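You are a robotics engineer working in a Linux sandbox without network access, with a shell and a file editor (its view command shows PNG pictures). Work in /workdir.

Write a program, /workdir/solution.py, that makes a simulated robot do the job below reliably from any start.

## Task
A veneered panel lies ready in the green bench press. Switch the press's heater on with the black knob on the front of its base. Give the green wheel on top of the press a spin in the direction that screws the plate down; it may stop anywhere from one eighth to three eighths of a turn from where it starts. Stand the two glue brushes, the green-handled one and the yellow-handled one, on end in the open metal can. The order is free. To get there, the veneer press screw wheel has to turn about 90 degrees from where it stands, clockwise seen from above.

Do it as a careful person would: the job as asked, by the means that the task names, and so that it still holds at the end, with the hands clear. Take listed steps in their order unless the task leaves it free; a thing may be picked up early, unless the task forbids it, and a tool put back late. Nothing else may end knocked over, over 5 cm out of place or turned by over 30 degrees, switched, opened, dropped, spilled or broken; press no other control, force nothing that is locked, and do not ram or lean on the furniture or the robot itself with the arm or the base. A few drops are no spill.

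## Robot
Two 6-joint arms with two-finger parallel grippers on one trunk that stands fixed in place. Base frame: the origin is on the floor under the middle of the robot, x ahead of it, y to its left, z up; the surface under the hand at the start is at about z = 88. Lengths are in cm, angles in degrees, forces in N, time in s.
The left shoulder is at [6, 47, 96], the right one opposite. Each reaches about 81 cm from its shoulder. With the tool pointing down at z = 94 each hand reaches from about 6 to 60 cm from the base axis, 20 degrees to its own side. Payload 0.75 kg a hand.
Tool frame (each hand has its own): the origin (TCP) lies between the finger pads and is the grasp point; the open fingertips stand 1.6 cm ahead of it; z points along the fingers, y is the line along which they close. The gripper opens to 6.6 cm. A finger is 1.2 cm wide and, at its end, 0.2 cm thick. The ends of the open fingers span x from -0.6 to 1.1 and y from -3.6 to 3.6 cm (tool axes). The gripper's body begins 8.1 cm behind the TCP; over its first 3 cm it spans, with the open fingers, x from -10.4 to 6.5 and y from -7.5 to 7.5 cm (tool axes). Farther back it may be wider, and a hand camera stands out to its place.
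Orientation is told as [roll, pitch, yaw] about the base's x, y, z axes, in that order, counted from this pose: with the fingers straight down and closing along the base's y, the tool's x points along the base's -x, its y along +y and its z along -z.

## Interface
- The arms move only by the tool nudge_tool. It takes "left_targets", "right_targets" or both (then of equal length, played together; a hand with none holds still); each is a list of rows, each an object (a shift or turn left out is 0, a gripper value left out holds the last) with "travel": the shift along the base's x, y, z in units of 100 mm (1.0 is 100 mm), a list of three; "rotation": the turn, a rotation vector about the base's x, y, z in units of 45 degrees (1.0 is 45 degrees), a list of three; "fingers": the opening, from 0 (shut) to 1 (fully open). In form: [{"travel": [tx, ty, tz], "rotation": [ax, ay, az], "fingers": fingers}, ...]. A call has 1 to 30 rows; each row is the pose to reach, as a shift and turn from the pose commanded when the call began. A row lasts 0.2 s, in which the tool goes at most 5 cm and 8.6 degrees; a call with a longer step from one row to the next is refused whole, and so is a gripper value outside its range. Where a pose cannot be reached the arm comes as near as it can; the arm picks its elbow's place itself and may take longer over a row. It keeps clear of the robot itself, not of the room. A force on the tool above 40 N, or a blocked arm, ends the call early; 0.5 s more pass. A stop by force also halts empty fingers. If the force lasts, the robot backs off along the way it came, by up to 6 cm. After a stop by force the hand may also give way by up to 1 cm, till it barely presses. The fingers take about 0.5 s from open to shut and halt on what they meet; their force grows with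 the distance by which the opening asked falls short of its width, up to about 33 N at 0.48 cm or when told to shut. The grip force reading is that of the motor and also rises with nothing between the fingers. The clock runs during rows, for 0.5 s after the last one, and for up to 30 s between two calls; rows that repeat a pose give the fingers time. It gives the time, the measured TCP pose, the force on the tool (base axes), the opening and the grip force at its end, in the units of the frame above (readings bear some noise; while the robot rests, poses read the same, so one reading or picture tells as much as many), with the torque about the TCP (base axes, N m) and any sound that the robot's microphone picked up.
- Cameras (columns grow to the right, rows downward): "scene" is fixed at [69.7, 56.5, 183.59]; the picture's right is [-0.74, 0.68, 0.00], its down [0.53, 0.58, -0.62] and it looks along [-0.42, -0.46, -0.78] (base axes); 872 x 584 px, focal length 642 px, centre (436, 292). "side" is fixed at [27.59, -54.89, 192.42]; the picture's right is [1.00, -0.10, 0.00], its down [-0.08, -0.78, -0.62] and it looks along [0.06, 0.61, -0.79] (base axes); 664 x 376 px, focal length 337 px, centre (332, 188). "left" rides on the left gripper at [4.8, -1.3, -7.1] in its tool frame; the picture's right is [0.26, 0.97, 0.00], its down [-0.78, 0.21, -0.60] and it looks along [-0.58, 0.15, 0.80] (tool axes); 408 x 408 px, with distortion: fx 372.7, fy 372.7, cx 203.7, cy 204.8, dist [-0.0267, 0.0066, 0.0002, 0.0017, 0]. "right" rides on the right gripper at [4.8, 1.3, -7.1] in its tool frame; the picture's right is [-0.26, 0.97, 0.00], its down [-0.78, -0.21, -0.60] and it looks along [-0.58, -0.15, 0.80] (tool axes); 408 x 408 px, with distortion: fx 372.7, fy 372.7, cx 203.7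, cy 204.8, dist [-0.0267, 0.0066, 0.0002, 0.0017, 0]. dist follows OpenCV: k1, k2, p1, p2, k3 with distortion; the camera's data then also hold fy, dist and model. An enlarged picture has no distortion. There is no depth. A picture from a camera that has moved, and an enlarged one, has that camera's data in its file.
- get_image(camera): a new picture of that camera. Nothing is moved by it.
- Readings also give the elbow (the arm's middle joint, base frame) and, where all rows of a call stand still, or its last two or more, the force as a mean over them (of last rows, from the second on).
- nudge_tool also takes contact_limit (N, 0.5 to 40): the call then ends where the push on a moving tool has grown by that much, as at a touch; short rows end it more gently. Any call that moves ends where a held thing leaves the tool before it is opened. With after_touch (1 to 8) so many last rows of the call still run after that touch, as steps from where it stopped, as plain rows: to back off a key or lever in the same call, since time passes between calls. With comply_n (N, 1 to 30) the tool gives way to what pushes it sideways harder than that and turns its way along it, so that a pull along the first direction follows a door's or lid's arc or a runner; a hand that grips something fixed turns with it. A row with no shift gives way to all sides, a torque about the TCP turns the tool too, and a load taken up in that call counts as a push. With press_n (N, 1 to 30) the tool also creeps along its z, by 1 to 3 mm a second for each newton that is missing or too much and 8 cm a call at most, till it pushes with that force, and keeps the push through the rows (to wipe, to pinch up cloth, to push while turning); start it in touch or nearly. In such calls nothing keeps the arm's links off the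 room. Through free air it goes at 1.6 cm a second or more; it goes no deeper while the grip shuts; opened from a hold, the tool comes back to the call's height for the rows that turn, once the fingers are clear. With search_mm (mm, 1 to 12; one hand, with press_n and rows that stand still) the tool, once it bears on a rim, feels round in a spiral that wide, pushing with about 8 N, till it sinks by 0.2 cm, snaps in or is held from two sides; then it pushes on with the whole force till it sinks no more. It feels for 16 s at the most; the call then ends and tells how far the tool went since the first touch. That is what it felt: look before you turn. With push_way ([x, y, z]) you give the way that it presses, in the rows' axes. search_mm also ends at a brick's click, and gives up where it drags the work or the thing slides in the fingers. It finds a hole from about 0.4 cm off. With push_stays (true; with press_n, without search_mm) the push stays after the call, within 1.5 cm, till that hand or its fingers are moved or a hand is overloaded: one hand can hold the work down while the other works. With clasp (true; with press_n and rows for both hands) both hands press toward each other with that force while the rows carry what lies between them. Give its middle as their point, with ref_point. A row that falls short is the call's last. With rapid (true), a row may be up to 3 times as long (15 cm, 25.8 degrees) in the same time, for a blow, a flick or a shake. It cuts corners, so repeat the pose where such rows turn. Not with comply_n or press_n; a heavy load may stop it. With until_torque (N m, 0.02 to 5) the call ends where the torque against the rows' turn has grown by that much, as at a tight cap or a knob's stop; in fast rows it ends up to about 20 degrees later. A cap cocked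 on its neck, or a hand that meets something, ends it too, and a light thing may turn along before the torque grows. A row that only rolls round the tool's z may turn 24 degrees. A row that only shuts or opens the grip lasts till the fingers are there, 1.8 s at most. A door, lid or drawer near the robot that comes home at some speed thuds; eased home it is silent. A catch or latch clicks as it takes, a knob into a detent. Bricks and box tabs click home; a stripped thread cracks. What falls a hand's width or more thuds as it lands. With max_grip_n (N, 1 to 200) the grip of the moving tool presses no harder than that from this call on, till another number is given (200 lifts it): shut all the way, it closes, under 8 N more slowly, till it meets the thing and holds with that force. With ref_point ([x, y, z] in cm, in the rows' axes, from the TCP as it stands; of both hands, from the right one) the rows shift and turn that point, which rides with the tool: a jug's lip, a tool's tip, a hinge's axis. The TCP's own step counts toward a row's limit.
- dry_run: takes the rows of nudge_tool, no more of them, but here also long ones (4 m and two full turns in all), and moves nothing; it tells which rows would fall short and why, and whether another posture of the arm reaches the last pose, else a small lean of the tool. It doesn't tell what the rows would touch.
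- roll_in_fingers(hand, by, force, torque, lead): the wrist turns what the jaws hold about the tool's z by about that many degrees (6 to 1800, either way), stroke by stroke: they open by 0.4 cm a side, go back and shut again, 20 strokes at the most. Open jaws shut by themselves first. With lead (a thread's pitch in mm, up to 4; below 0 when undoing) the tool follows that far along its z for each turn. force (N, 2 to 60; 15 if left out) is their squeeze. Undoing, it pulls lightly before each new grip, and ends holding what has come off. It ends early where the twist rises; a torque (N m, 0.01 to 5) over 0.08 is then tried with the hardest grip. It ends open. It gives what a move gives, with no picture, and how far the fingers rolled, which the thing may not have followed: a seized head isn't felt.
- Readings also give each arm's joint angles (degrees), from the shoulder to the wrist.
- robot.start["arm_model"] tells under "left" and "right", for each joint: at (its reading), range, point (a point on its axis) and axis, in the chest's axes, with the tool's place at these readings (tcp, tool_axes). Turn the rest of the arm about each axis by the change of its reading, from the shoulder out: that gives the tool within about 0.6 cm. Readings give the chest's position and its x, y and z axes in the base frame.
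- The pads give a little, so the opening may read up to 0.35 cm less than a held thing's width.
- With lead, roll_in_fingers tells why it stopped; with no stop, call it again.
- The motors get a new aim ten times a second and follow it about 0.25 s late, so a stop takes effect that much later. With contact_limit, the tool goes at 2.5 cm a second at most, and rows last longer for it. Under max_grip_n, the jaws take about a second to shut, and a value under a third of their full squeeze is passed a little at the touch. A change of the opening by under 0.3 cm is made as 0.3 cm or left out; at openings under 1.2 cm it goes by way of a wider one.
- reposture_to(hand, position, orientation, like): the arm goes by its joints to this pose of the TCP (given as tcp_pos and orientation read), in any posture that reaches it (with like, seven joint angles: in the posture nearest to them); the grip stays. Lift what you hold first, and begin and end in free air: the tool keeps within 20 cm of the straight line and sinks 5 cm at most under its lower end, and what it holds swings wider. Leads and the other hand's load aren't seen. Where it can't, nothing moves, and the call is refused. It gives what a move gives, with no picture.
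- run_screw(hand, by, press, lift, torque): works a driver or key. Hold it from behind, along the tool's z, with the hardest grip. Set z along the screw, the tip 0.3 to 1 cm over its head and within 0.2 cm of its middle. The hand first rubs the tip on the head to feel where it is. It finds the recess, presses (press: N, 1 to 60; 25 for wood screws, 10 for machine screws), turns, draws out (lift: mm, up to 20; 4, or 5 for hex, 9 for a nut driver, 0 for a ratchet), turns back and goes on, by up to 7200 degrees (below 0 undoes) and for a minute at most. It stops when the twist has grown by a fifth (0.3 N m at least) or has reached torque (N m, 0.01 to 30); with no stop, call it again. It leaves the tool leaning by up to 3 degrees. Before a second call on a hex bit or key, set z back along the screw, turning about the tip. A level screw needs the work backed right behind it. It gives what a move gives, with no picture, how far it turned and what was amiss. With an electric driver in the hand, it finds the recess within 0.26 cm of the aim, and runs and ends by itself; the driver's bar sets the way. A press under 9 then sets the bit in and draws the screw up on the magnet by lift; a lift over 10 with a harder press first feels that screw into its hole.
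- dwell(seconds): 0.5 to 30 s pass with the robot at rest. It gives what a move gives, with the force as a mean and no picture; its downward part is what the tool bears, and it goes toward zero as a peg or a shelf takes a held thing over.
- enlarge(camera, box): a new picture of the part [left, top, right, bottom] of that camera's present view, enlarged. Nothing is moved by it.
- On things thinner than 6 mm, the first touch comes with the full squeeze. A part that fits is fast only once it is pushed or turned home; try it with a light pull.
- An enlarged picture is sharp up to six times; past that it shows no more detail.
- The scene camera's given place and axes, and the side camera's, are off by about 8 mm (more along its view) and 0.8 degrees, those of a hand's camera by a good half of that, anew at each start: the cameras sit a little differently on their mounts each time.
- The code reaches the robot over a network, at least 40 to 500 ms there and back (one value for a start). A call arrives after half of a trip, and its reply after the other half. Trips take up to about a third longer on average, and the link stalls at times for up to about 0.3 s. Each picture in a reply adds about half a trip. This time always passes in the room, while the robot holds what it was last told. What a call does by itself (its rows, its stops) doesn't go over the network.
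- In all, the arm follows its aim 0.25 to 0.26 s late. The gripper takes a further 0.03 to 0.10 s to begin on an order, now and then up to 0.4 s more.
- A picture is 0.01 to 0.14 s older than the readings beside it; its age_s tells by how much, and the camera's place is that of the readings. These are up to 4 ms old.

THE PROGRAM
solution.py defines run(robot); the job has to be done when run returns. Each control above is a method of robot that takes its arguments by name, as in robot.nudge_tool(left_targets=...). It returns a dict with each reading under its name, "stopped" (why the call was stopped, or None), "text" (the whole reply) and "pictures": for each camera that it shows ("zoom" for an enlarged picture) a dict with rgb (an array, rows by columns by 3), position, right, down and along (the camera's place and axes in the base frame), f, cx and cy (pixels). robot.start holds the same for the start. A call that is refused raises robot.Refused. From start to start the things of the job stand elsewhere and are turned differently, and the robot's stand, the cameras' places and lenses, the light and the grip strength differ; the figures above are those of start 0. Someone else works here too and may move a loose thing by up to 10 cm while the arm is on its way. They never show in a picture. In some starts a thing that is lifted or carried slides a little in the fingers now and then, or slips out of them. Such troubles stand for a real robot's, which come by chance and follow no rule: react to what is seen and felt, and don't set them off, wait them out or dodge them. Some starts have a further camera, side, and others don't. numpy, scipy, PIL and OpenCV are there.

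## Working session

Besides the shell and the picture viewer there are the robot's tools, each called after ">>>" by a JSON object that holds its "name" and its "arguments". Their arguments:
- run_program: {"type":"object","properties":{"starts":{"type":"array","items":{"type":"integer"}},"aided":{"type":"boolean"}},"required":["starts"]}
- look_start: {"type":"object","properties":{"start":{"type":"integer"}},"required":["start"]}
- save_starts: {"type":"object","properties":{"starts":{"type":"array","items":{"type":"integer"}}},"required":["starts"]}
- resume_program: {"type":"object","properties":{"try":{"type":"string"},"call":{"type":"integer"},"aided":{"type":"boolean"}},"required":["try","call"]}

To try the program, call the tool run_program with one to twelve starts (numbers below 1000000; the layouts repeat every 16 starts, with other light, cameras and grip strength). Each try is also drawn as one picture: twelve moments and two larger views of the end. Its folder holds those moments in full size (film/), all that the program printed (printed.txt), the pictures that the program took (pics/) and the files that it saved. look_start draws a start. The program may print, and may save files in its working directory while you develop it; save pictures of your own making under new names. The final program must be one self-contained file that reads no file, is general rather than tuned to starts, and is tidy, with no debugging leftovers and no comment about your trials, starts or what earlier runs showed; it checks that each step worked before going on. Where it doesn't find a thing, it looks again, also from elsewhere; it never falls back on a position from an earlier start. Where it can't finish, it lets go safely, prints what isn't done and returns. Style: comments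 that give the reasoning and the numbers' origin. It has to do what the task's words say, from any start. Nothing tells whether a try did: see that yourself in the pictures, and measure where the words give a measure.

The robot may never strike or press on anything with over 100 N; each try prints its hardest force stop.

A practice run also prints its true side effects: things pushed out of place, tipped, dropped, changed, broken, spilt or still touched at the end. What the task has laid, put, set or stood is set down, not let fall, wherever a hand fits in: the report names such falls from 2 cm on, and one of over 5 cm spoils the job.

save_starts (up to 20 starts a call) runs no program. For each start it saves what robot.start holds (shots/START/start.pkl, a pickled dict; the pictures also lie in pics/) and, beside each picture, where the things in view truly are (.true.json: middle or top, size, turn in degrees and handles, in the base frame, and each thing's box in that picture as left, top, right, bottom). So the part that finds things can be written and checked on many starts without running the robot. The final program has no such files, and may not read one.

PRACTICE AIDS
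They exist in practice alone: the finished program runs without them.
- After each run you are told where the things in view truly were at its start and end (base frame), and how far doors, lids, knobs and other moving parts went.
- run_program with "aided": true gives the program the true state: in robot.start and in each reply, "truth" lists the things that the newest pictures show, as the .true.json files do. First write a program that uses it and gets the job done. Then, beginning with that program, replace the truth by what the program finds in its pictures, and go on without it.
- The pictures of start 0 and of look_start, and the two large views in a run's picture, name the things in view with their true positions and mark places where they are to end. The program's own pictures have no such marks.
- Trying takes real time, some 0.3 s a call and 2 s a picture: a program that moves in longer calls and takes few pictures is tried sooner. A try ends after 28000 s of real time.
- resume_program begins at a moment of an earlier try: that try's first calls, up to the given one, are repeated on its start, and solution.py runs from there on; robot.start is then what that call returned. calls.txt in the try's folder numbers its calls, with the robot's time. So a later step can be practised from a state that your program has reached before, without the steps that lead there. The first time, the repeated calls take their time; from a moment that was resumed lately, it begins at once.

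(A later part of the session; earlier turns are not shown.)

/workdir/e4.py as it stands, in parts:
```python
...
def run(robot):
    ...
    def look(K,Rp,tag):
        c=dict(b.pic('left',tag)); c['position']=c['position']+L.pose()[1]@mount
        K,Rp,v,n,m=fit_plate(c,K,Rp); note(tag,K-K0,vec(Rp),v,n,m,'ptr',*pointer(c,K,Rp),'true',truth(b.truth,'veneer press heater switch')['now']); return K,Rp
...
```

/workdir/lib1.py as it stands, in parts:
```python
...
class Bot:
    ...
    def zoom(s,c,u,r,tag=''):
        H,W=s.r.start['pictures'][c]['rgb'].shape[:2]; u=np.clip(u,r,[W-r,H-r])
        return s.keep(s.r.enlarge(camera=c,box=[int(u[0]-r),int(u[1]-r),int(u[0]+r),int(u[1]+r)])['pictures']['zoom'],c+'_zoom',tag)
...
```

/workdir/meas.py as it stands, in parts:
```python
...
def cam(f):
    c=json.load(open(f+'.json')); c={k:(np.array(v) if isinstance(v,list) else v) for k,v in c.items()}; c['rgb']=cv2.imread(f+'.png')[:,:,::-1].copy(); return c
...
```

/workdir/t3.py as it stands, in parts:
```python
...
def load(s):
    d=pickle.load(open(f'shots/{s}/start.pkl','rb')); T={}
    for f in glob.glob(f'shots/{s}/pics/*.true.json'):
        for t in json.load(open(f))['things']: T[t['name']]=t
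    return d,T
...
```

View /workdir/my/t.png

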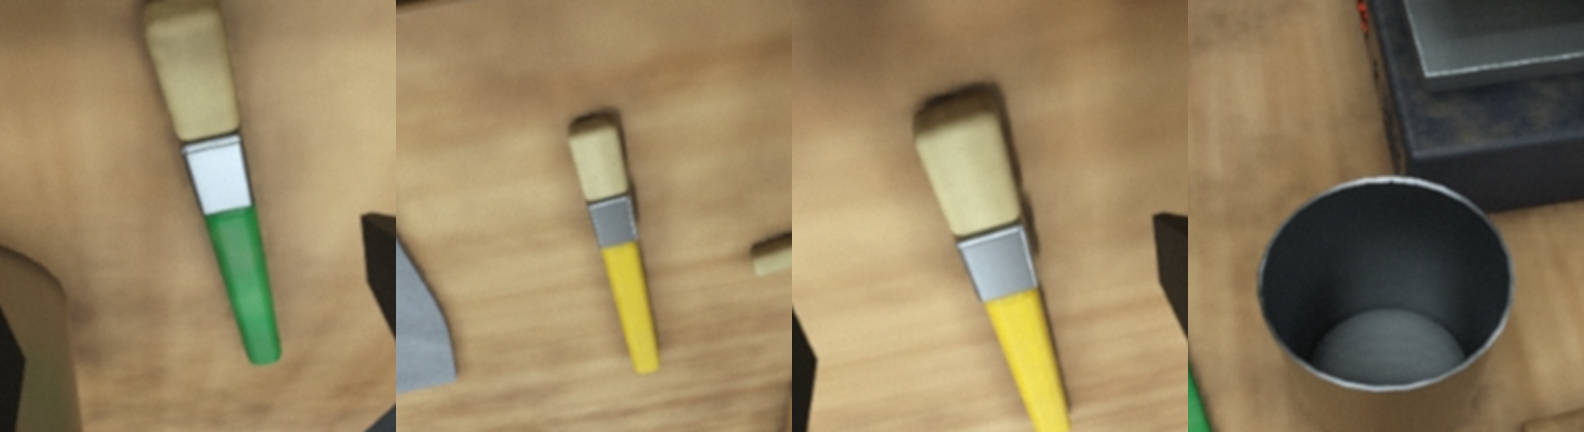

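```bash
mkdir -p /workdir/src && cd /workdir/src && cat > a_head.py <<'E'
"""Turn the veneer press's wheel, switch its heater on and stand two glue brushes in the can.

The fixed cameras are a few centimetres off at the bench, and the hand lies up to 2 cm and
6 degrees from where its motors read it. So the fixed cameras only tell where to look. Each
grasp is aimed with the hand's own camera, from nearly the posture of the grasp, where the same
error lies on camera and fingers and drops out. Heights are found by touch.

Lengths are in cm, angles in degrees. A pose is (place of the TCP, matrix of the tool's axes).
"""
import functools
from collections import namedtuple

import cv2
import numpy as np

EX, EY, EZ = np.eye(3)
BENCH = 88.0  # from the task

# Sizes of the things, measured in enlarged pictures.
WHEEL_Z, RIM_RADIUS, RIM_TUBE = 122.3, 10.2, 0.8  # middle line and half thickness of the rim
CRANK_RADIUS = 7.2  # the black handle stands this far from the hub and is 6.5 high
KNOB_FROM_WHEEL = np.array([-15.0, 13.0, -30.7])  # to the middle of the knob's white plate
PLATE_HALF = 2.5
KNOB_FRONT = 2.45  # the knob's bar stands out this far from the plate
KNOB_ON = 45.0  # the pointer stands at -45 for off and at its stop, +45, for on
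CAN_RADIUS, CAN_MOUTH = 6.0, 5.75  # outer and inner edge of the rim
CAN_FLOOR, CAN_TOP = BENCH + 0.5, BENCH + 11.0
BRUSH_LENGTH, HANDLE_LENGTH = 19.5, 13.0  # then 3 cm of ferrule and 3.5 cm of bristles
BRUSH_Z = BENCH + 0.6  # axis of a lying brush
HANDLE_HALF = {"green": 0.70, "yellow": 0.75}


class Trouble(Exception):
    """An attempt cannot go on; the text tells why."""


# ---------------------------------------------------------------------------------- geometry

def turn(vector):
    """Matrix of a rotation vector in degrees."""
    return cv2.Rodrigues(np.radians(np.asarray(vector, float)))[0]


def turn_between(start, end):
    """Rotation vector, in degrees, that takes one set of axes to another."""
    return np.degrees(cv2.Rodrigues(end @ start.T)[0].ravel())


def unit(vectors):
    return vectors / np.linalg.norm(vectors, axis=-1, keepdims=True)


def heading(azimuth):
    """Level unit vector(s) for azimuth(s) counted from +x toward +y."""
    a = np.radians(azimuth)
    return np.stack([np.cos(a), np.sin(a), np.zeros_like(a)], -1)


def azimuth_of(vector):
    return np.degrees(np.arctan2(vector[1], vector[0]))


def wrap(angle):
    return (angle + 180) % 360 - 180


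def at_height(point, z):
    return np.array([point[0], point[1], z])


def level_distance(a, b):
    return np.hypot(a[0] - b[0], a[1] - b[1])


def tool_axes(azimuth, tilt):
    """Fingers tilted from straight down toward an azimuth, the camera on their near side."""
    return turn(EZ * azimuth) @ turn(-EY * tilt) @ np.diag([-1.0, 1.0, -1.0])


def carried(pose, points):
    """Base-frame places of points that are given in the tool frame."""
    return pose[0] + points @ pose[1].T


def shifted(pose, by):
    return pose[0] + by, pose[1]


def lattice(xs, ys, zs):
    return np.array([(x, y, z) for x in xs for y in ys for z in zs], float)


def raster(centre, across, down, reach, step):
    """A square raster of points in the plane that two unit vectors span."""
    ticks = np.arange(-reach, reach + step / 2, step)
    return centre + ticks[None, :, None] * across + ticks[:, None, None] * down


# ------------------------------------------------------------------------- shape of the hand

# Sections of a finger as (z, x from, x to, thickness), and the hull of rail, camera, motor
# and wrist: from the task's figures and from pictures of the hand.
FINGER = ((1.6, -0.2, 0.85, 0.15), (-0.5, -0.9, 1.3, 0.95), (-2.5, -1.5, 1.9, 1.8),
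          (-5.0, -2.4, 2.7, 2.6))
HAND_BODY = np.concatenate([
    lattice((-1.8, 2.0), np.linspace(-7.5, 7.5, 7), (-8.1, -10.8)),
    lattice((4.8, 6.5), (-2.5, 0.0, 2.5), (-7.0, -9.0)),
    lattice((-10.4,), (-2.2, 2.2), (-9.5,)), lattice((-11.8,), (-2.2, 2.2), (-12.0,)),
    lattice((-7.0,), (-2.2, 2.2), (-11.3, -14.0)),
    lattice((-4.0, 3.0), (-3.5, 3.5), (-14.0, -18.0, -22.0))])
FULLY_OPEN = 6.6
PAD = np.array([0.3, 0.0, 1.1])  # middle of the fingertips' pads


def finger_points(opening, side):
    return np.array([(x, side * (opening / 2 + out), z) for z, x0, x1, thickness in FINGER
                     for x in (x0, x1) for out in (0.0, thickness)])


@functools.lru_cache(None)
def hand_points(opening):
    return np.concatenate([finger_points(opening, 1), finger_points(opening, -1), HAND_BODY])


E
cat > b_vision.py <<'E'
# ---------------------------------------------------------------------------------- pictures

class Picture:
    """One picture with its camera. Whatever is read outside it or behind the hand is NaN."""

    def __init__(self, data, shift=0.0):
        self.data = data
        self.eye = np.asarray(data["position"], float) + shift
        self.axes = np.array([data["right"], data["down"], data["along"]], float)
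        # In logarithms, exposure and colour cast only add constants, which contrasts cancel.
        rgb = np.asarray(data["rgb"], np.float32)
        red, green, blue = np.moveaxis(np.log(rgb + 15), -1, 0)
        bright = np.log(rgb.mean(2) + 20)
        self.layers = {"bright": bright, "dark": -bright,
                       "green": green - np.maximum(red, blue),
                       "yellow": np.minimum(red, green) - blue,
                       "warm": red - blue}

    def project(self, points):
        data = self.data
        local = (points - self.eye) @ self.axes.T
        depth = np.where(local[..., 2] > 0.5, local[..., 2], np.nan)
        x, y = local[..., 0] / depth, local[..., 1] / depth
        if data.get("dist") is not None:
            k1, k2, p1, p2, k3 = data["dist"]
            r = np.minimum(x * x + y * y, 1.0)  # the polynomial folds back far outside the view
            radial = 1 + r * (k1 + r * (k2 + r * k3))
            x, y = (x * radial + 2 * p1 * x * y + p2 * (r + 2 * x * x),
                    y * radial + p1 * (r + 2 * y * y) + 2 * p2 * x * y)
        focal_y = data.get("fy") or data["f"]
        return np.stack([data["cx"] + data["f"] * x, data["cy"] + focal_y * y], -1) - 0.5

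    def hide(self, points):
        """Blank what lies behind the convex hull of some points."""
        pixels = self.project(points)
        hull = cv2.convexHull(pixels[~np.isnan(pixels[:, 0])].round().astype(np.int32))
        mask = np.zeros(self.layers["bright"].shape, np.uint8)
        cv2.fillConvexPoly(mask, hull, 1)
        mask = cv2.dilate(mask, np.ones((9, 9), np.uint8)) > 0
        for layer in self.layers.values():
            layer[mask] = np.nan

    def read_pixels(self, layer, pixels):
        rows = np.nan_to_num(pixels, nan=-9.0).astype(np.float32).reshape(-1, pixels.shape[-2], 2)
        values = cv2.remap(self.layers[layer], rows, None, cv2.INTER_LINEAR,
                           borderMode=cv2.BORDER_CONSTANT, borderValue=float("nan"))
        return values.reshape(pixels.shape[:-1])

    def read(self, layer, points):
        return self.read_pixels(layer, self.project(points))


def seen_mean(values, least=0.3):
    """Mean over the last axis of what is in view, made small where little of it is."""
    return np.nansum(values, -1) / np.maximum((~np.isnan(values)).sum(-1),
                                              least * values.shape[-1])


def camera_shift(views):
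    """How far a hand camera sits from its given place, in the tool frame.

    Pictures of the open, dark fingers tell it: their edges, moved by the right amount, have
    the brighter side outward all along. Three ever finer rasters are searched.
    """
    tip = np.array([[0.85, 3.45, 1.6], [0.85, 3.3, 1.6], [-0.17, 3.3, 1.6]])
    edges = ((tip[0] + [0.45, 0.78, -2.0], tip[0]), (tip[1], tip[2]),
             (tip[2], tip[2] + [-0.81, 0.23, -2.5]))
    points = np.concatenate([np.linspace(a, b, 14)[1:-1] for a, b in edges])
    ways = np.repeat([unit(b - a) for a, b in edges], 12, 0)
    points, ways = np.r_[points, points * [1, -1, 1]], np.r_[ways, -ways * [1, -1, 1]]
    shift = np.zeros(3)
    for reach, count, gap in ((1.0, 21, 4.0), (0.12, 13, 1.5), (0.02, 7, 1.5)):
        ticks = np.linspace(-reach, reach, count)
        score = 0.0
        for picture, pose in views:
            tried = shift + lattice(ticks, ticks, 2 * ticks) @ views[0][0].axes @ views[0][1][1]
            along = (picture.project(carried(pose, points + 0.05 * ways))
                     - picture.project(carried(pose, points)))
            inward = unit(along[:, ::-1] * [1, -1]) * gap
            pixels = picture.project(carried(pose, points - tried[:, None]))
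            contrast = (picture.read_pixels("bright", pixels - inward)
                        - picture.read_pixels("bright", pixels + inward))
            score = score + np.tanh(np.nan_to_num(contrast)).mean(1)
        shift = tried[score.argmax()]
    return shift


def fit_outline(picture, layer, model, spread, reaches, least_step):
    """Move a model until its outline lies on the edges where a layer falls off outward.

    model(x) gives points on the middle line of the thing's edge, their tangents (anticlockwise
    as seen) and the edge's radius. x starts at zero and is drawn back to it by `spread`, its
    standard deviations. Each round looks `reach` cm to both sides of the outline.
    Returns x and, for each point, 1 if it lies on an edge, 0 if not, NaN if it is out of view.
    """
    def outline(x):
        points, tangents, radius = model(x)
        outward = unit(np.cross(points - picture.eye, tangents))
        return points + np.reshape(radius, (-1, 1)) * outward, outward

    spread = np.asarray(spread, float)
    x = np.zeros(len(spread))
    ticks = np.linspace(-1, 1, 41)
    for reach in reaches:
        points, outward = outline(x)
        pixels = picture.project(points)
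        normal = picture.project(points + np.reshape(reach, (-1, 1)) * outward) - pixels
        span = np.maximum(np.linalg.norm(normal, axis=1), 5.0)
        normal = np.nan_to_num(unit(normal))
        profile = picture.read_pixels(
            layer, pixels[:, None] + ticks[:, None] * (normal * span[:, None])[:, None])
        steps = np.nan_to_num(profile[:, :-8] - profile[:, 8:])
        peak = steps.max(1, keepdims=True)
        near_peak = abs(np.arange(33) - steps.argmax(1)[:, None]) < 8
        weights = np.clip(steps - 0.6 * peak, 0, None) * near_peak + 1e-9
        edges = pixels + normal * (span * (weights @ ticks[4:-4]) / weights.sum(1))[:, None]
        in_view = ~np.isnan(profile[:, 16:25]).any(1)
        used = in_view & (peak[:, 0] > least_step)

        def misses(trial):
            return np.nan_to_num(((picture.project(outline(trial)[0]) - edges) * normal).sum(1))

        for _ in range(5):  # Gauss-Newton; far-off edges belong to other things and count less
            miss = misses(x)
            slopes = np.stack([misses(x + d) - miss for d in np.diag(spread) * 1e-3]) * 1e3
            trust = used / (1 + (miss / np.nan_to_num(0.2 * span, nan=1.0)) ** 2)
            x = x - spread * np.linalg.solve((slopes * trust) @ slopes.T + np.eye(len(x)),
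                                             (slopes * trust) @ miss + x / spread)
    return x, np.where(in_view, used & (abs(misses(x)) < 2.0), np.nan)


def find_circle(picture, layer, guess, reach, inner, outer):
    """Middle of the level circle at the guess's height where a layer falls off most outward."""
    ring = heading(np.arange(0, 360, 7.5))
    for step in (0.45, 0.1):
        centres = raster(guess, EX, EY, reach, step).reshape(-1, 1, 3)
        contrast = (picture.read(layer, centres + inner * ring)
                    - picture.read(layer, centres + outer * ring))
        score = seen_mean(np.tanh(4 * contrast), 0.5)
        guess, reach = centres[score.argmax(), 0], 1.5 * step
    return guess, score.max()


def fit_ring(picture, layer, guess, radius, tube, reaches):
    """Middle and tilt of a ring that is level but for the hand's error, and its share found."""
    angles = np.arange(0, 360, 5.0)

    def model(x):
        tilt = turn([x[3], x[4], 0])
        return guess + x[:3] + radius * heading(angles) @ tilt.T, heading(angles + 90) @ tilt.T, tube

    x, found = fit_outline(picture, layer, model, (3, 3, 1.5, 3, 3), reaches, 0.15)
    return guess + x[:3], turn([x[3], x[4], 0]), found


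# --------------------------------------------------------------------- the things in pictures

def find_can(picture, guess, reach):
    """Middle of the can's mouth, a dark disc inside a bright rim, or None."""
    centre, _ = find_circle(picture, "dark", guess, reach, CAN_MOUTH - 0.6, CAN_MOUTH + 0.25)
    centre, _, found = fit_ring(picture, "dark", centre, CAN_MOUTH, 0.0, (1.2, 0.7, 0.4, 0.3))
    return centre if seen_mean(found, 0.35) > 0.7 else None


def find_wheel(picture, guess):
    """Middle and apparent tilt of the green wheel as the hand sees it from the side, or None."""
    ring, tangents = heading(np.arange(0, 360, 7.5)), heading(np.arange(90, 450, 7.5))
    ticks = np.linspace(-5, 5, 21)
    centres = guess + lattice(ticks, ticks, ticks * 0.7)
    points = centres[:, None] + RIM_RADIUS * ring
    outward = unit(np.cross(points - picture.eye, tangents))
    contrast = picture.read("green", points) - picture.read("green", points + 1.6 * outward)
    centre = centres[seen_mean(np.tanh(4 * contrast), 0.8).argmax()]
    centre, tilt, found = fit_ring(picture, "green", centre, RIM_RADIUS, RIM_TUBE,
                                   (1.5, 1.0, 0.6, 0.4))
    # The near half of the rim lies before the green frame and shows no edge.
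    return (centre, tilt) if np.nansum(found) >= 24 else None


def crank_azimuth(picture, wheel, tilt):
    """Where on the wheel the black handle stands, or None: a dark post with brighter flanks."""
    angles = np.arange(0.0, 360.0)
    posts = wheel + (CRANK_RADIUS * heading(angles)[:, None]
                     + np.linspace(1.2, 5.8, 10)[:, None] * EZ) @ tilt.T
    across = unit(np.cross(posts - picture.eye, tilt[:, 2]))
    left, inner_left, inner_right, right = (picture.read("bright", posts + out * across)
                                            for out in (-1.3, -0.5, 0.5, 1.3))
    score = seen_mean(np.tanh(2 * np.minimum(left - inner_left, right - inner_right)), 0.8)
    best = angles[score.argmax()]
    apart = wrap(angles - best)
    weights = np.clip(score - 0.7 * score.max(), 0, None) * (abs(apart) < 25)
    return best + weights @ apart / weights.sum() if score.max() > 0.3 else None


def find_plate(picture, guess, axes):
    """Middle and axes (x into the press) of the white square behind the knob, or None."""
    plane = raster(guess, axes[:, 1], axes[:, 2], 9.0, 0.1)
    view = picture.read("bright", plane)
    if np.isnan(view).mean() > 0.95:
        return None
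    view = np.where(np.isnan(view), np.nanmedian(view), view).astype(np.float32)
    matches = []
    for scale in np.arange(0.75, 1.35, 0.05):  # the plate may be nearer or farther than thought
        half = int(32 * scale)
        v, u = np.mgrid[-half:half + 1, -half:half + 1] * 0.1 / scale
        pattern = (np.maximum(abs(u), abs(v)) < PLATE_HALF) & (np.hypot(u, v) > 1.5)
        _, match, _, (column, row) = cv2.minMaxLoc(
            cv2.matchTemplate(view, pattern.astype(np.float32), cv2.TM_CCOEFF_NORMED))
        matches.append((match, picture.eye + (plane[row + half, column + half] - picture.eye) / scale))
    centre = max(matches, key=lambda entry: entry[0])[1]
    outward = np.repeat([EY, -EY, EZ, -EZ], 24, 0)
    tangents = np.cross(outward, EX)
    square = PLATE_HALF * (outward + np.tile(np.linspace(-0.92, 0.92, 24), 4)[:, None] * tangents)

    def model(x):
        tried = turn(x[3:]) @ axes
        return centre + x[:3] + square @ tried.T, tangents @ tried.T, 0.0

    x, found = fit_outline(picture, "bright", model, (2, 2, 2, 4, 4, 4), (0.5, 0.25, 0.15), 0.2)
    return (centre + x[:3], turn(x[3:]) @ axes) if np.nansum(found) >= 45 else None


def pointer_angle(picture, plate, axes):
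    """Angle of the white line on the knob's bar, clockwise from straight up, or None."""
    angles = np.arange(-70.0, 71.0)
    way = np.array([turn(axes[:, 0] * angle) @ axes[:, 2] for angle in angles])[:, None]
    line = plate - KNOB_FRONT * axes[:, 0] + np.linspace(0.35, 0.85, 6)[:, None] * way
    aside = 0.27 * np.cross(way, axes[:, 0])
    flanks = (picture.read("bright", line + aside) + picture.read("bright", line - aside)) / 2
    score = seen_mean(picture.read("bright", line) - flanks, 1.0)
    weights = np.clip(score - 0.7 * score.max(), 0, None)
    return weights @ angles / weights.sum() if score.max() > 0.5 else None


Brush = namedtuple("Brush", "centre way")  # way: unit vector from the handle toward the bristles


def brush_points(brush):
    return brush.centre + np.linspace(-0.5, 0.5, 14)[:, None] * BRUSH_LENGTH * brush.way


def spot_brush(picture, colour, guess, reach):
    """The best strip of a handle's size and colour on the bench, as a rough Brush and a score."""
    step = 0.3
    plane = raster(guess, EX, EY, reach + HANDLE_LENGTH / 2, step)
    view = picture.read(colour, plane)
    in_view = (~np.isnan(view)).astype(np.float32)
    view = np.nan_to_num(view)
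    v, u = np.mgrid[-25:26, -25:26] * step
    best = (-np.inf, guess, EX)
    for way in heading(np.arange(0, 180, 4.0)):
        along, across = u * way[0] + v * way[1], v * way[0] - u * way[1]
        means = []
        for offset in (0.0, -1.8, 1.8):
            strip = (np.clip((HANDLE_LENGTH / 2 - abs(along)) / step + 0.5, 0, 1)
                     * np.clip((0.45 - abs(across - offset)) / step + 0.5, 0, 1))
            strip = (strip / strip.sum()).astype(np.float32)
            total, share = (cv2.filter2D(image, -1, strip, borderType=cv2.BORDER_CONSTANT)
                            for image in (view, in_view))
            means.append(np.where(share > 0.4, total / np.maximum(share, 0.4), np.nan))
        score = np.nan_to_num(means[0] - np.maximum(means[1], means[2]))
        if score.max() > best[0]:
            best = (score.max(), plane.reshape(-1, 3)[score.argmax()], way)
    score, middle, way = best
    # The ferrule is grey, so it is less warm in colour than the wood beside it.
    beyond = middle + 0.4 * EZ + np.linspace(6.8, 9.2, 9)[:, None] * np.array([[way], [-way]])
    aside = 2.0 * np.cross(EZ, way)
    grey = seen_mean((picture.read("warm", beyond + aside) + picture.read("warm", beyond - aside))
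                     / 2 - picture.read("warm", beyond))
    way = way if grey[0] >= grey[1] else -way
    return Brush(middle + (BRUSH_LENGTH - HANDLE_LENGTH) / 2 * way, way), score


def fit_brush(picture, colour, rough):
    """Fit the handle's outline. Returns the Brush, or None, and how many of its ends show."""
    stations = np.linspace(0.8, HANDLE_LENGTH - 0.8, 16) - BRUSH_LENGTH / 2
    offsets = np.array([-0.25, 0.0, 0.25])[:, None]

    def placed(x):
        azimuth = azimuth_of(rough.way) + x[3]
        return Brush(rough.centre + x[:3], unit(heading(azimuth) + EZ * np.radians(x[4])))

    def model(x):
        centre, way = placed(x)
        left = unit(np.cross(EZ, way))
        side = centre + stations[:, None] * way
        butt = centre - (BRUSH_LENGTH / 2 - 0.45) * way + offsets * left
        neck = centre + (HANDLE_LENGTH - BRUSH_LENGTH / 2) * way + 0.5 * EZ + offsets * left
        counts = (16, 16, 3, 3)
        half = HANDLE_HALF[colour] + x[5]
        return (np.concatenate([side, side, butt, neck]), np.repeat([way, -way, -left, left], counts, 0),
                np.repeat([half, half, 0.55, 0.0], counts))

    reaches = [np.repeat(pair, (32, 6)) for pair in ((1.2, 3.0), (0.7, 1.5), (0.5, 0.6), (0.4, 0.4))]
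    x, found = fit_outline(picture, colour, model, (3, 3, 1.5, 10, 3, 0.015), reaches, 0.12)
    ends = [seen_mean(found[32:35], 1.0), seen_mean(found[35:], 1.0)]
    good = seen_mean(found[:32], 0.5) > 0.75
    return (placed(x) if good else None), sum(share > 0.6 for share in ends)


E
cd /workdir && cat > tv.py <<'E'
import pickle,sys,time
for f in ('a_head','b_vision'): exec(open(f'src/{f}.py').read())
DRAW=[]
_fit=fit_outline
def fit_outline(picture,layer,model,spread,reaches,least):
    x,found=_fit(picture,layer,model,spread,reaches,least)
    P,T,r=model(x); P=P+np.reshape(r,(-1,1))*unit(np.cross(P-picture.eye,T))
    im=np.array(picture.data['rgb'])[:,:,::-1].copy(); m=np.isnan(picture.layers['bright']); im[m]=im[m]*0.6+np.array([70,0,0])
    for u,f in zip(picture.project(P),found):
        if not np.isnan(u[0]): cv2.circle(im,tuple((u*16).astype(int).tolist()),22,(255,255,0) if np.isnan(f) else (255,0,255) if f else (0,0,255),-1,cv2.LINE_AA,4)
    DRAW.append(im); fit_outline.last=(x,found); return x,found
def show(cols=6,h=260,out='my/t.png'):
    ims=[cv2.resize(i,(h,h),interpolation=cv2.INTER_AREA) for i in DRAW]
    ims+=[np.zeros((h,h,3),np.uint8)]*(-len(ims)%cols); cv2.imwrite(out,np.vstack([np.hstack(ims[i:i+cols]) for i in range(0,len(ims),cols)]))
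def handpic(e,mount,side):
    pose=e['R' if side=='right' else 'L']; w=e['wR' if side=='right' else 'wL']
    p=Picture(e['cam'],pose[1]@mount)
    for s in (1,-1): p.hide(carried(pose,finger_points(w,s)))
    return p
np.set_printoptions(precision=2,suppress=True,linewidth=200)
E
cat > t5.py <<'E'
exec(open('tv.py').read())
LOG,mount=pickle.load(open('runs/011_start0/log.pkl','rb'))
d=pickle.load(open('shots/0/start.pkl','rb'))
def pose_of(d,s):
    r,p,y=d[s+'_orientation']; return np.array(d[s+'_tcp_pos']),turn(EZ*y)@turn(EY*p)@turn(EX*r)@np.diag([-1.,1,-1])
t=time.time(); print(mount,camera_shift([(Picture(d['pictures']['right']),pose_of(d,'right'))]),camera_shift([(Picture(e['cam']),e['R']) for e in LOG[:3]]),time.time()-t)
B={'green':Brush(np.array([33.9,-11.6,88.6]),-heading(105.)),'yellow':Brush(np.array([35.7,-27.2,88.6]),-heading(7.))}
can=np.array([45,-8,99.])
for e in LOG:
    if e['name']!='right': continue
    tag=e['tag']; p=handpic(e,mount,'right')
    if tag[:-1] in('far','near','over','touch') or e is LOG[1]:
        col='yellow' if tag[-1]=='1' else 'green'; t=time.time()
        r,sc=spot_brush(p,col,B[col].centre,9); t=time.time()-t
        flip=r.way@B[col].way<0
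        if flip: r=Brush(r.centre-6.5*r.way,-r.way)
        b,ends=fit_brush(p,col,r); x,f=fit_outline.last
        print(tag,'%.2f'%sc,flip,r.centre-B[col].centre,None if b is None else (b.centre-B[col].centre,b.way-B[col].way),ends,x[4:],np.nansum(f),'%.1fs'%t)
    if tag[:-1] in('look','out','down') or e is LOG[1]:
        c=find_can(p,can,8); x,f=fit_outline.last; print(tag,'can',None if c is None else c-can,x[3:],np.nansum(f),(~np.isnan(f)).sum())
show()
E
python3 t5.py
```

```text
[ 0.14 -0.21  0.66] [ 0.14 -0.21  0.66] [ 0.12 -0.22  0.62] 0.34003424644470215
survey 0.71 False [0.29 2.05 0.  ] (array([0.32, 1.24, 1.03]), array([-0.02, -0.01,  0.  ])) 0 [0.05 0.01] 18.0 0.2s
survey can [ 1.39 -1.21 -0.7 ] [-3.19 -1.85] 69.0 72
far0 0.47 False [-0.01 -3.35  0.  ] (array([-0.08, -2.43, -0.35]), array([-0.01,  0.  ,  0.09])) 2 [5.24 0.  ] 38.0 0.2s
near0 0.46 False [-0.01 -3.35  0.  ] (array([-0.14, -1.99, -0.29]), array([0.  , 0.  , 0.09])) 2 [4.91 0.  ] 38.0 0.2s
over0 0.45 False [-0.01 -3.05  0.  ] (array([-0.23, -1.18, -0.41]), array([0.01, 0.01, 0.08])) 2 [4.42 0.01] 38.0 0.2s
touch0 0.44 False [ 0.5  -2.99  0.  ] (array([-0.22, -1.22, -0.4 ]), array([0.01, 0.01, 0.07])) 2 [4.29 0.01] 38.0 0.2s
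look0 can [-0.66 -1.4  -1.32] [-5.38 -0.07] 40.0 42
down0 can None [-2.91 -6.4 ] 11.0 32
out0 can [-0.69 -0.95 -1.76] [-5.57  2.02] 68.0 72
far1 0.62 False [4.66 0.17 0.  ] (array([-0.41, -0.46,  2.7 ]), array([-0.  ,  0.02, -0.02])) 2 [-1.13  0.01] 38.0 0.2s
near1 0.56 False [2.88 0.25 0.  ] (array([-0.62, -0.15,  1.37]), array([-0.  ,  0.01, -0.01])) 2 [-0.66  0.01] 37.0 0.2s
over1 0.55 False [1.38 0.25 0.  ] (array([-0.  ,  0.06,  0.42]), array([ 0.  , -0.01, -0.02])) 2 [-1.02  0.02] 37.0 0.2s
touch1 0.53 False [1.68 0.55 0.  ] (array([0.04, 0.12, 0.35]), array([ 0.  , -0.01, -0.02])) 2 [-1.15  0.02] 37.0 0.2s
look1 can [-0.7  -0.77 -2.1 ] [-3.99  1.24] 45.0 45
down1 can None [-14.95  -0.37] 17.0 43
out1 can [-0.85 -0.74 -2.04] [-4.37  1.43] 72.0 72
```

View /workdir/my/t.png

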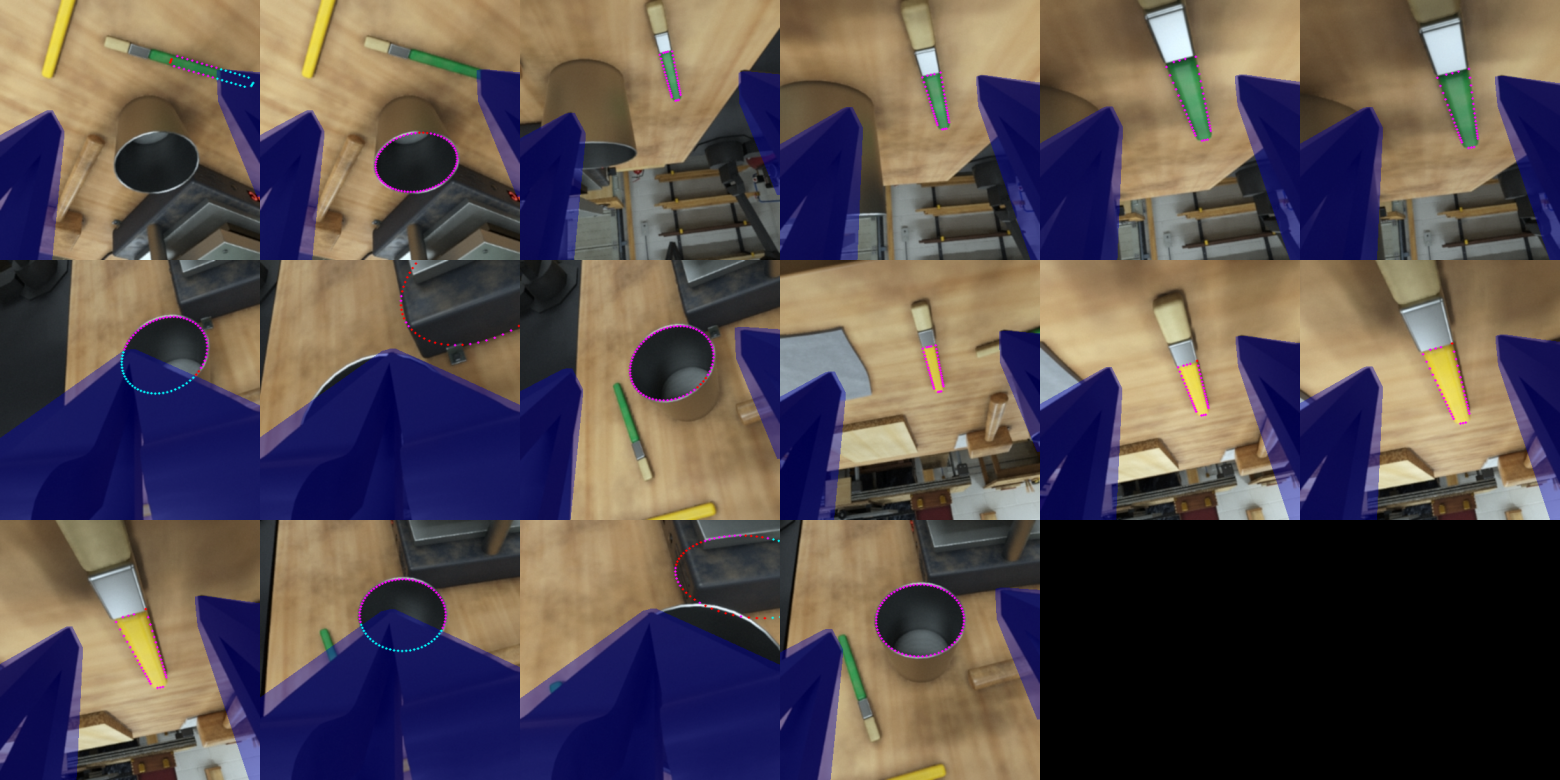

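```bash
cd /workdir && ls runs/002_start2/pics/*.png runs/003_start3/pics/*zoom.png | xargs -n1 basename | tr '\n' ' '; cat > t6.py <<'E'
exec(open('tv.py').read())
import meas,glob
from scipy.ndimage import gaussian_filter1d as gf
TR={'002_start2':{'green':([49.5,-16.2],153.),'yellow':([53.1,-27.0],178.)},'003_start3':{'green':([36,-22.6],10.),'yellow':([45.5,-28.5],3.)}}
rows=[]
for run,B in TR.items():
  for f in sorted(glob.glob(f'runs/{run}/pics/*zoom.png')):
    c=meas.cam(f[:-4]); p=Picture(c)
    for col,(xy,yaw) in B.items():
        r,sc=spot_brush(p,col,np.array(xy+[88.6]),5)
        if sc<0.4: continue
        b,ends=fit_brush(p,col,r)
        if b is None or ends<2: continue
        way=unit(b.way*[1,1,0]); c0=p.eye+(b.centre-p.eye)*(88.6-p.eye[2])/(b.centre[2]-p.eye[2]); left=np.cross(EZ,way)
        G=c0+np.arange(-12,12,.02)[None,:,None]*way+np.arange(-1.6,1.6,.02)[:,None,None]*left
        V=p.read(col,G); u=p.project(G).astype(np.float32); rows.append(cv2.remap(c['rgb'][:,:,::-1],u,None,cv2.INTER_LINEAR))
        W=[]
        for a in (-9,-7,-5,-3,-1,1,2.5):
            i=int((a+12)/.02); g=gf(np.nanmean(V[:,i-15:i+15],1),2,order=1); W.append((g.argmin()-g.argmax())*.02)
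        g=gf(np.nanmean(V[70:90],0),2,order=1); print(f,col,np.array(W),'len',(g[:850].argmin()-g[:400].argmax())*.02,'view',unit(c0-p.eye)@np.array([way,left,EZ]).T)
cv2.imwrite('my/t.png',np.vstack(rows))
E
python3 t6.py
```

```text
000_left.png 000_right.png 000_scene.png 000_side.png 001_zoom.png 002_zoom.png 003_zoom.png 004_zoom.png 005_zoom.png 007_left.png 010_left.png 011_zoom.png 012_scene.png 013_side.png 003_zoom.png 007_zoom.png 011_zoom.png 015_zoom.png 019_zoom.png 023_zoom.png runs/002_start2/pics/003_zoom.png green [0.   0.   0.   0.   0.   0.   1.68] len 13.24 view [ 0.18  0.4  -0.9 ]
runs/002_start2/pics/004_zoom.png green [1.68 1.68 1.68 1.7  1.68 1.68 1.68] len 13.22 view [ 0.18  0.4  -0.9 ]
runs/002_start2/pics/005_zoom.png green [1.66 1.68 1.7  1.7  1.68 1.68 1.66] len 13.22 view [ 0.18  0.4  -0.9 ]/workdir/t6.py:19: RuntimeWarning: Mean of empty slice
  i=int((a+12)/.02); g=gf(np.nanmean(V[:,i-15:i+15],1),2,order=1); W.append((g.argmin()-g.argmax())*.02)
/workdir/t6.py:20: RuntimeWarning: Mean of empty slice
  g=gf(np.nanmean(V[70:90],0),2,order=1); print(f,col,np.array(W),'len',(g[:850].argmin()-g[:400].argmax())*.02,'view',unit(c0-p.eye)@np.array([way,left,EZ]).T)
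```

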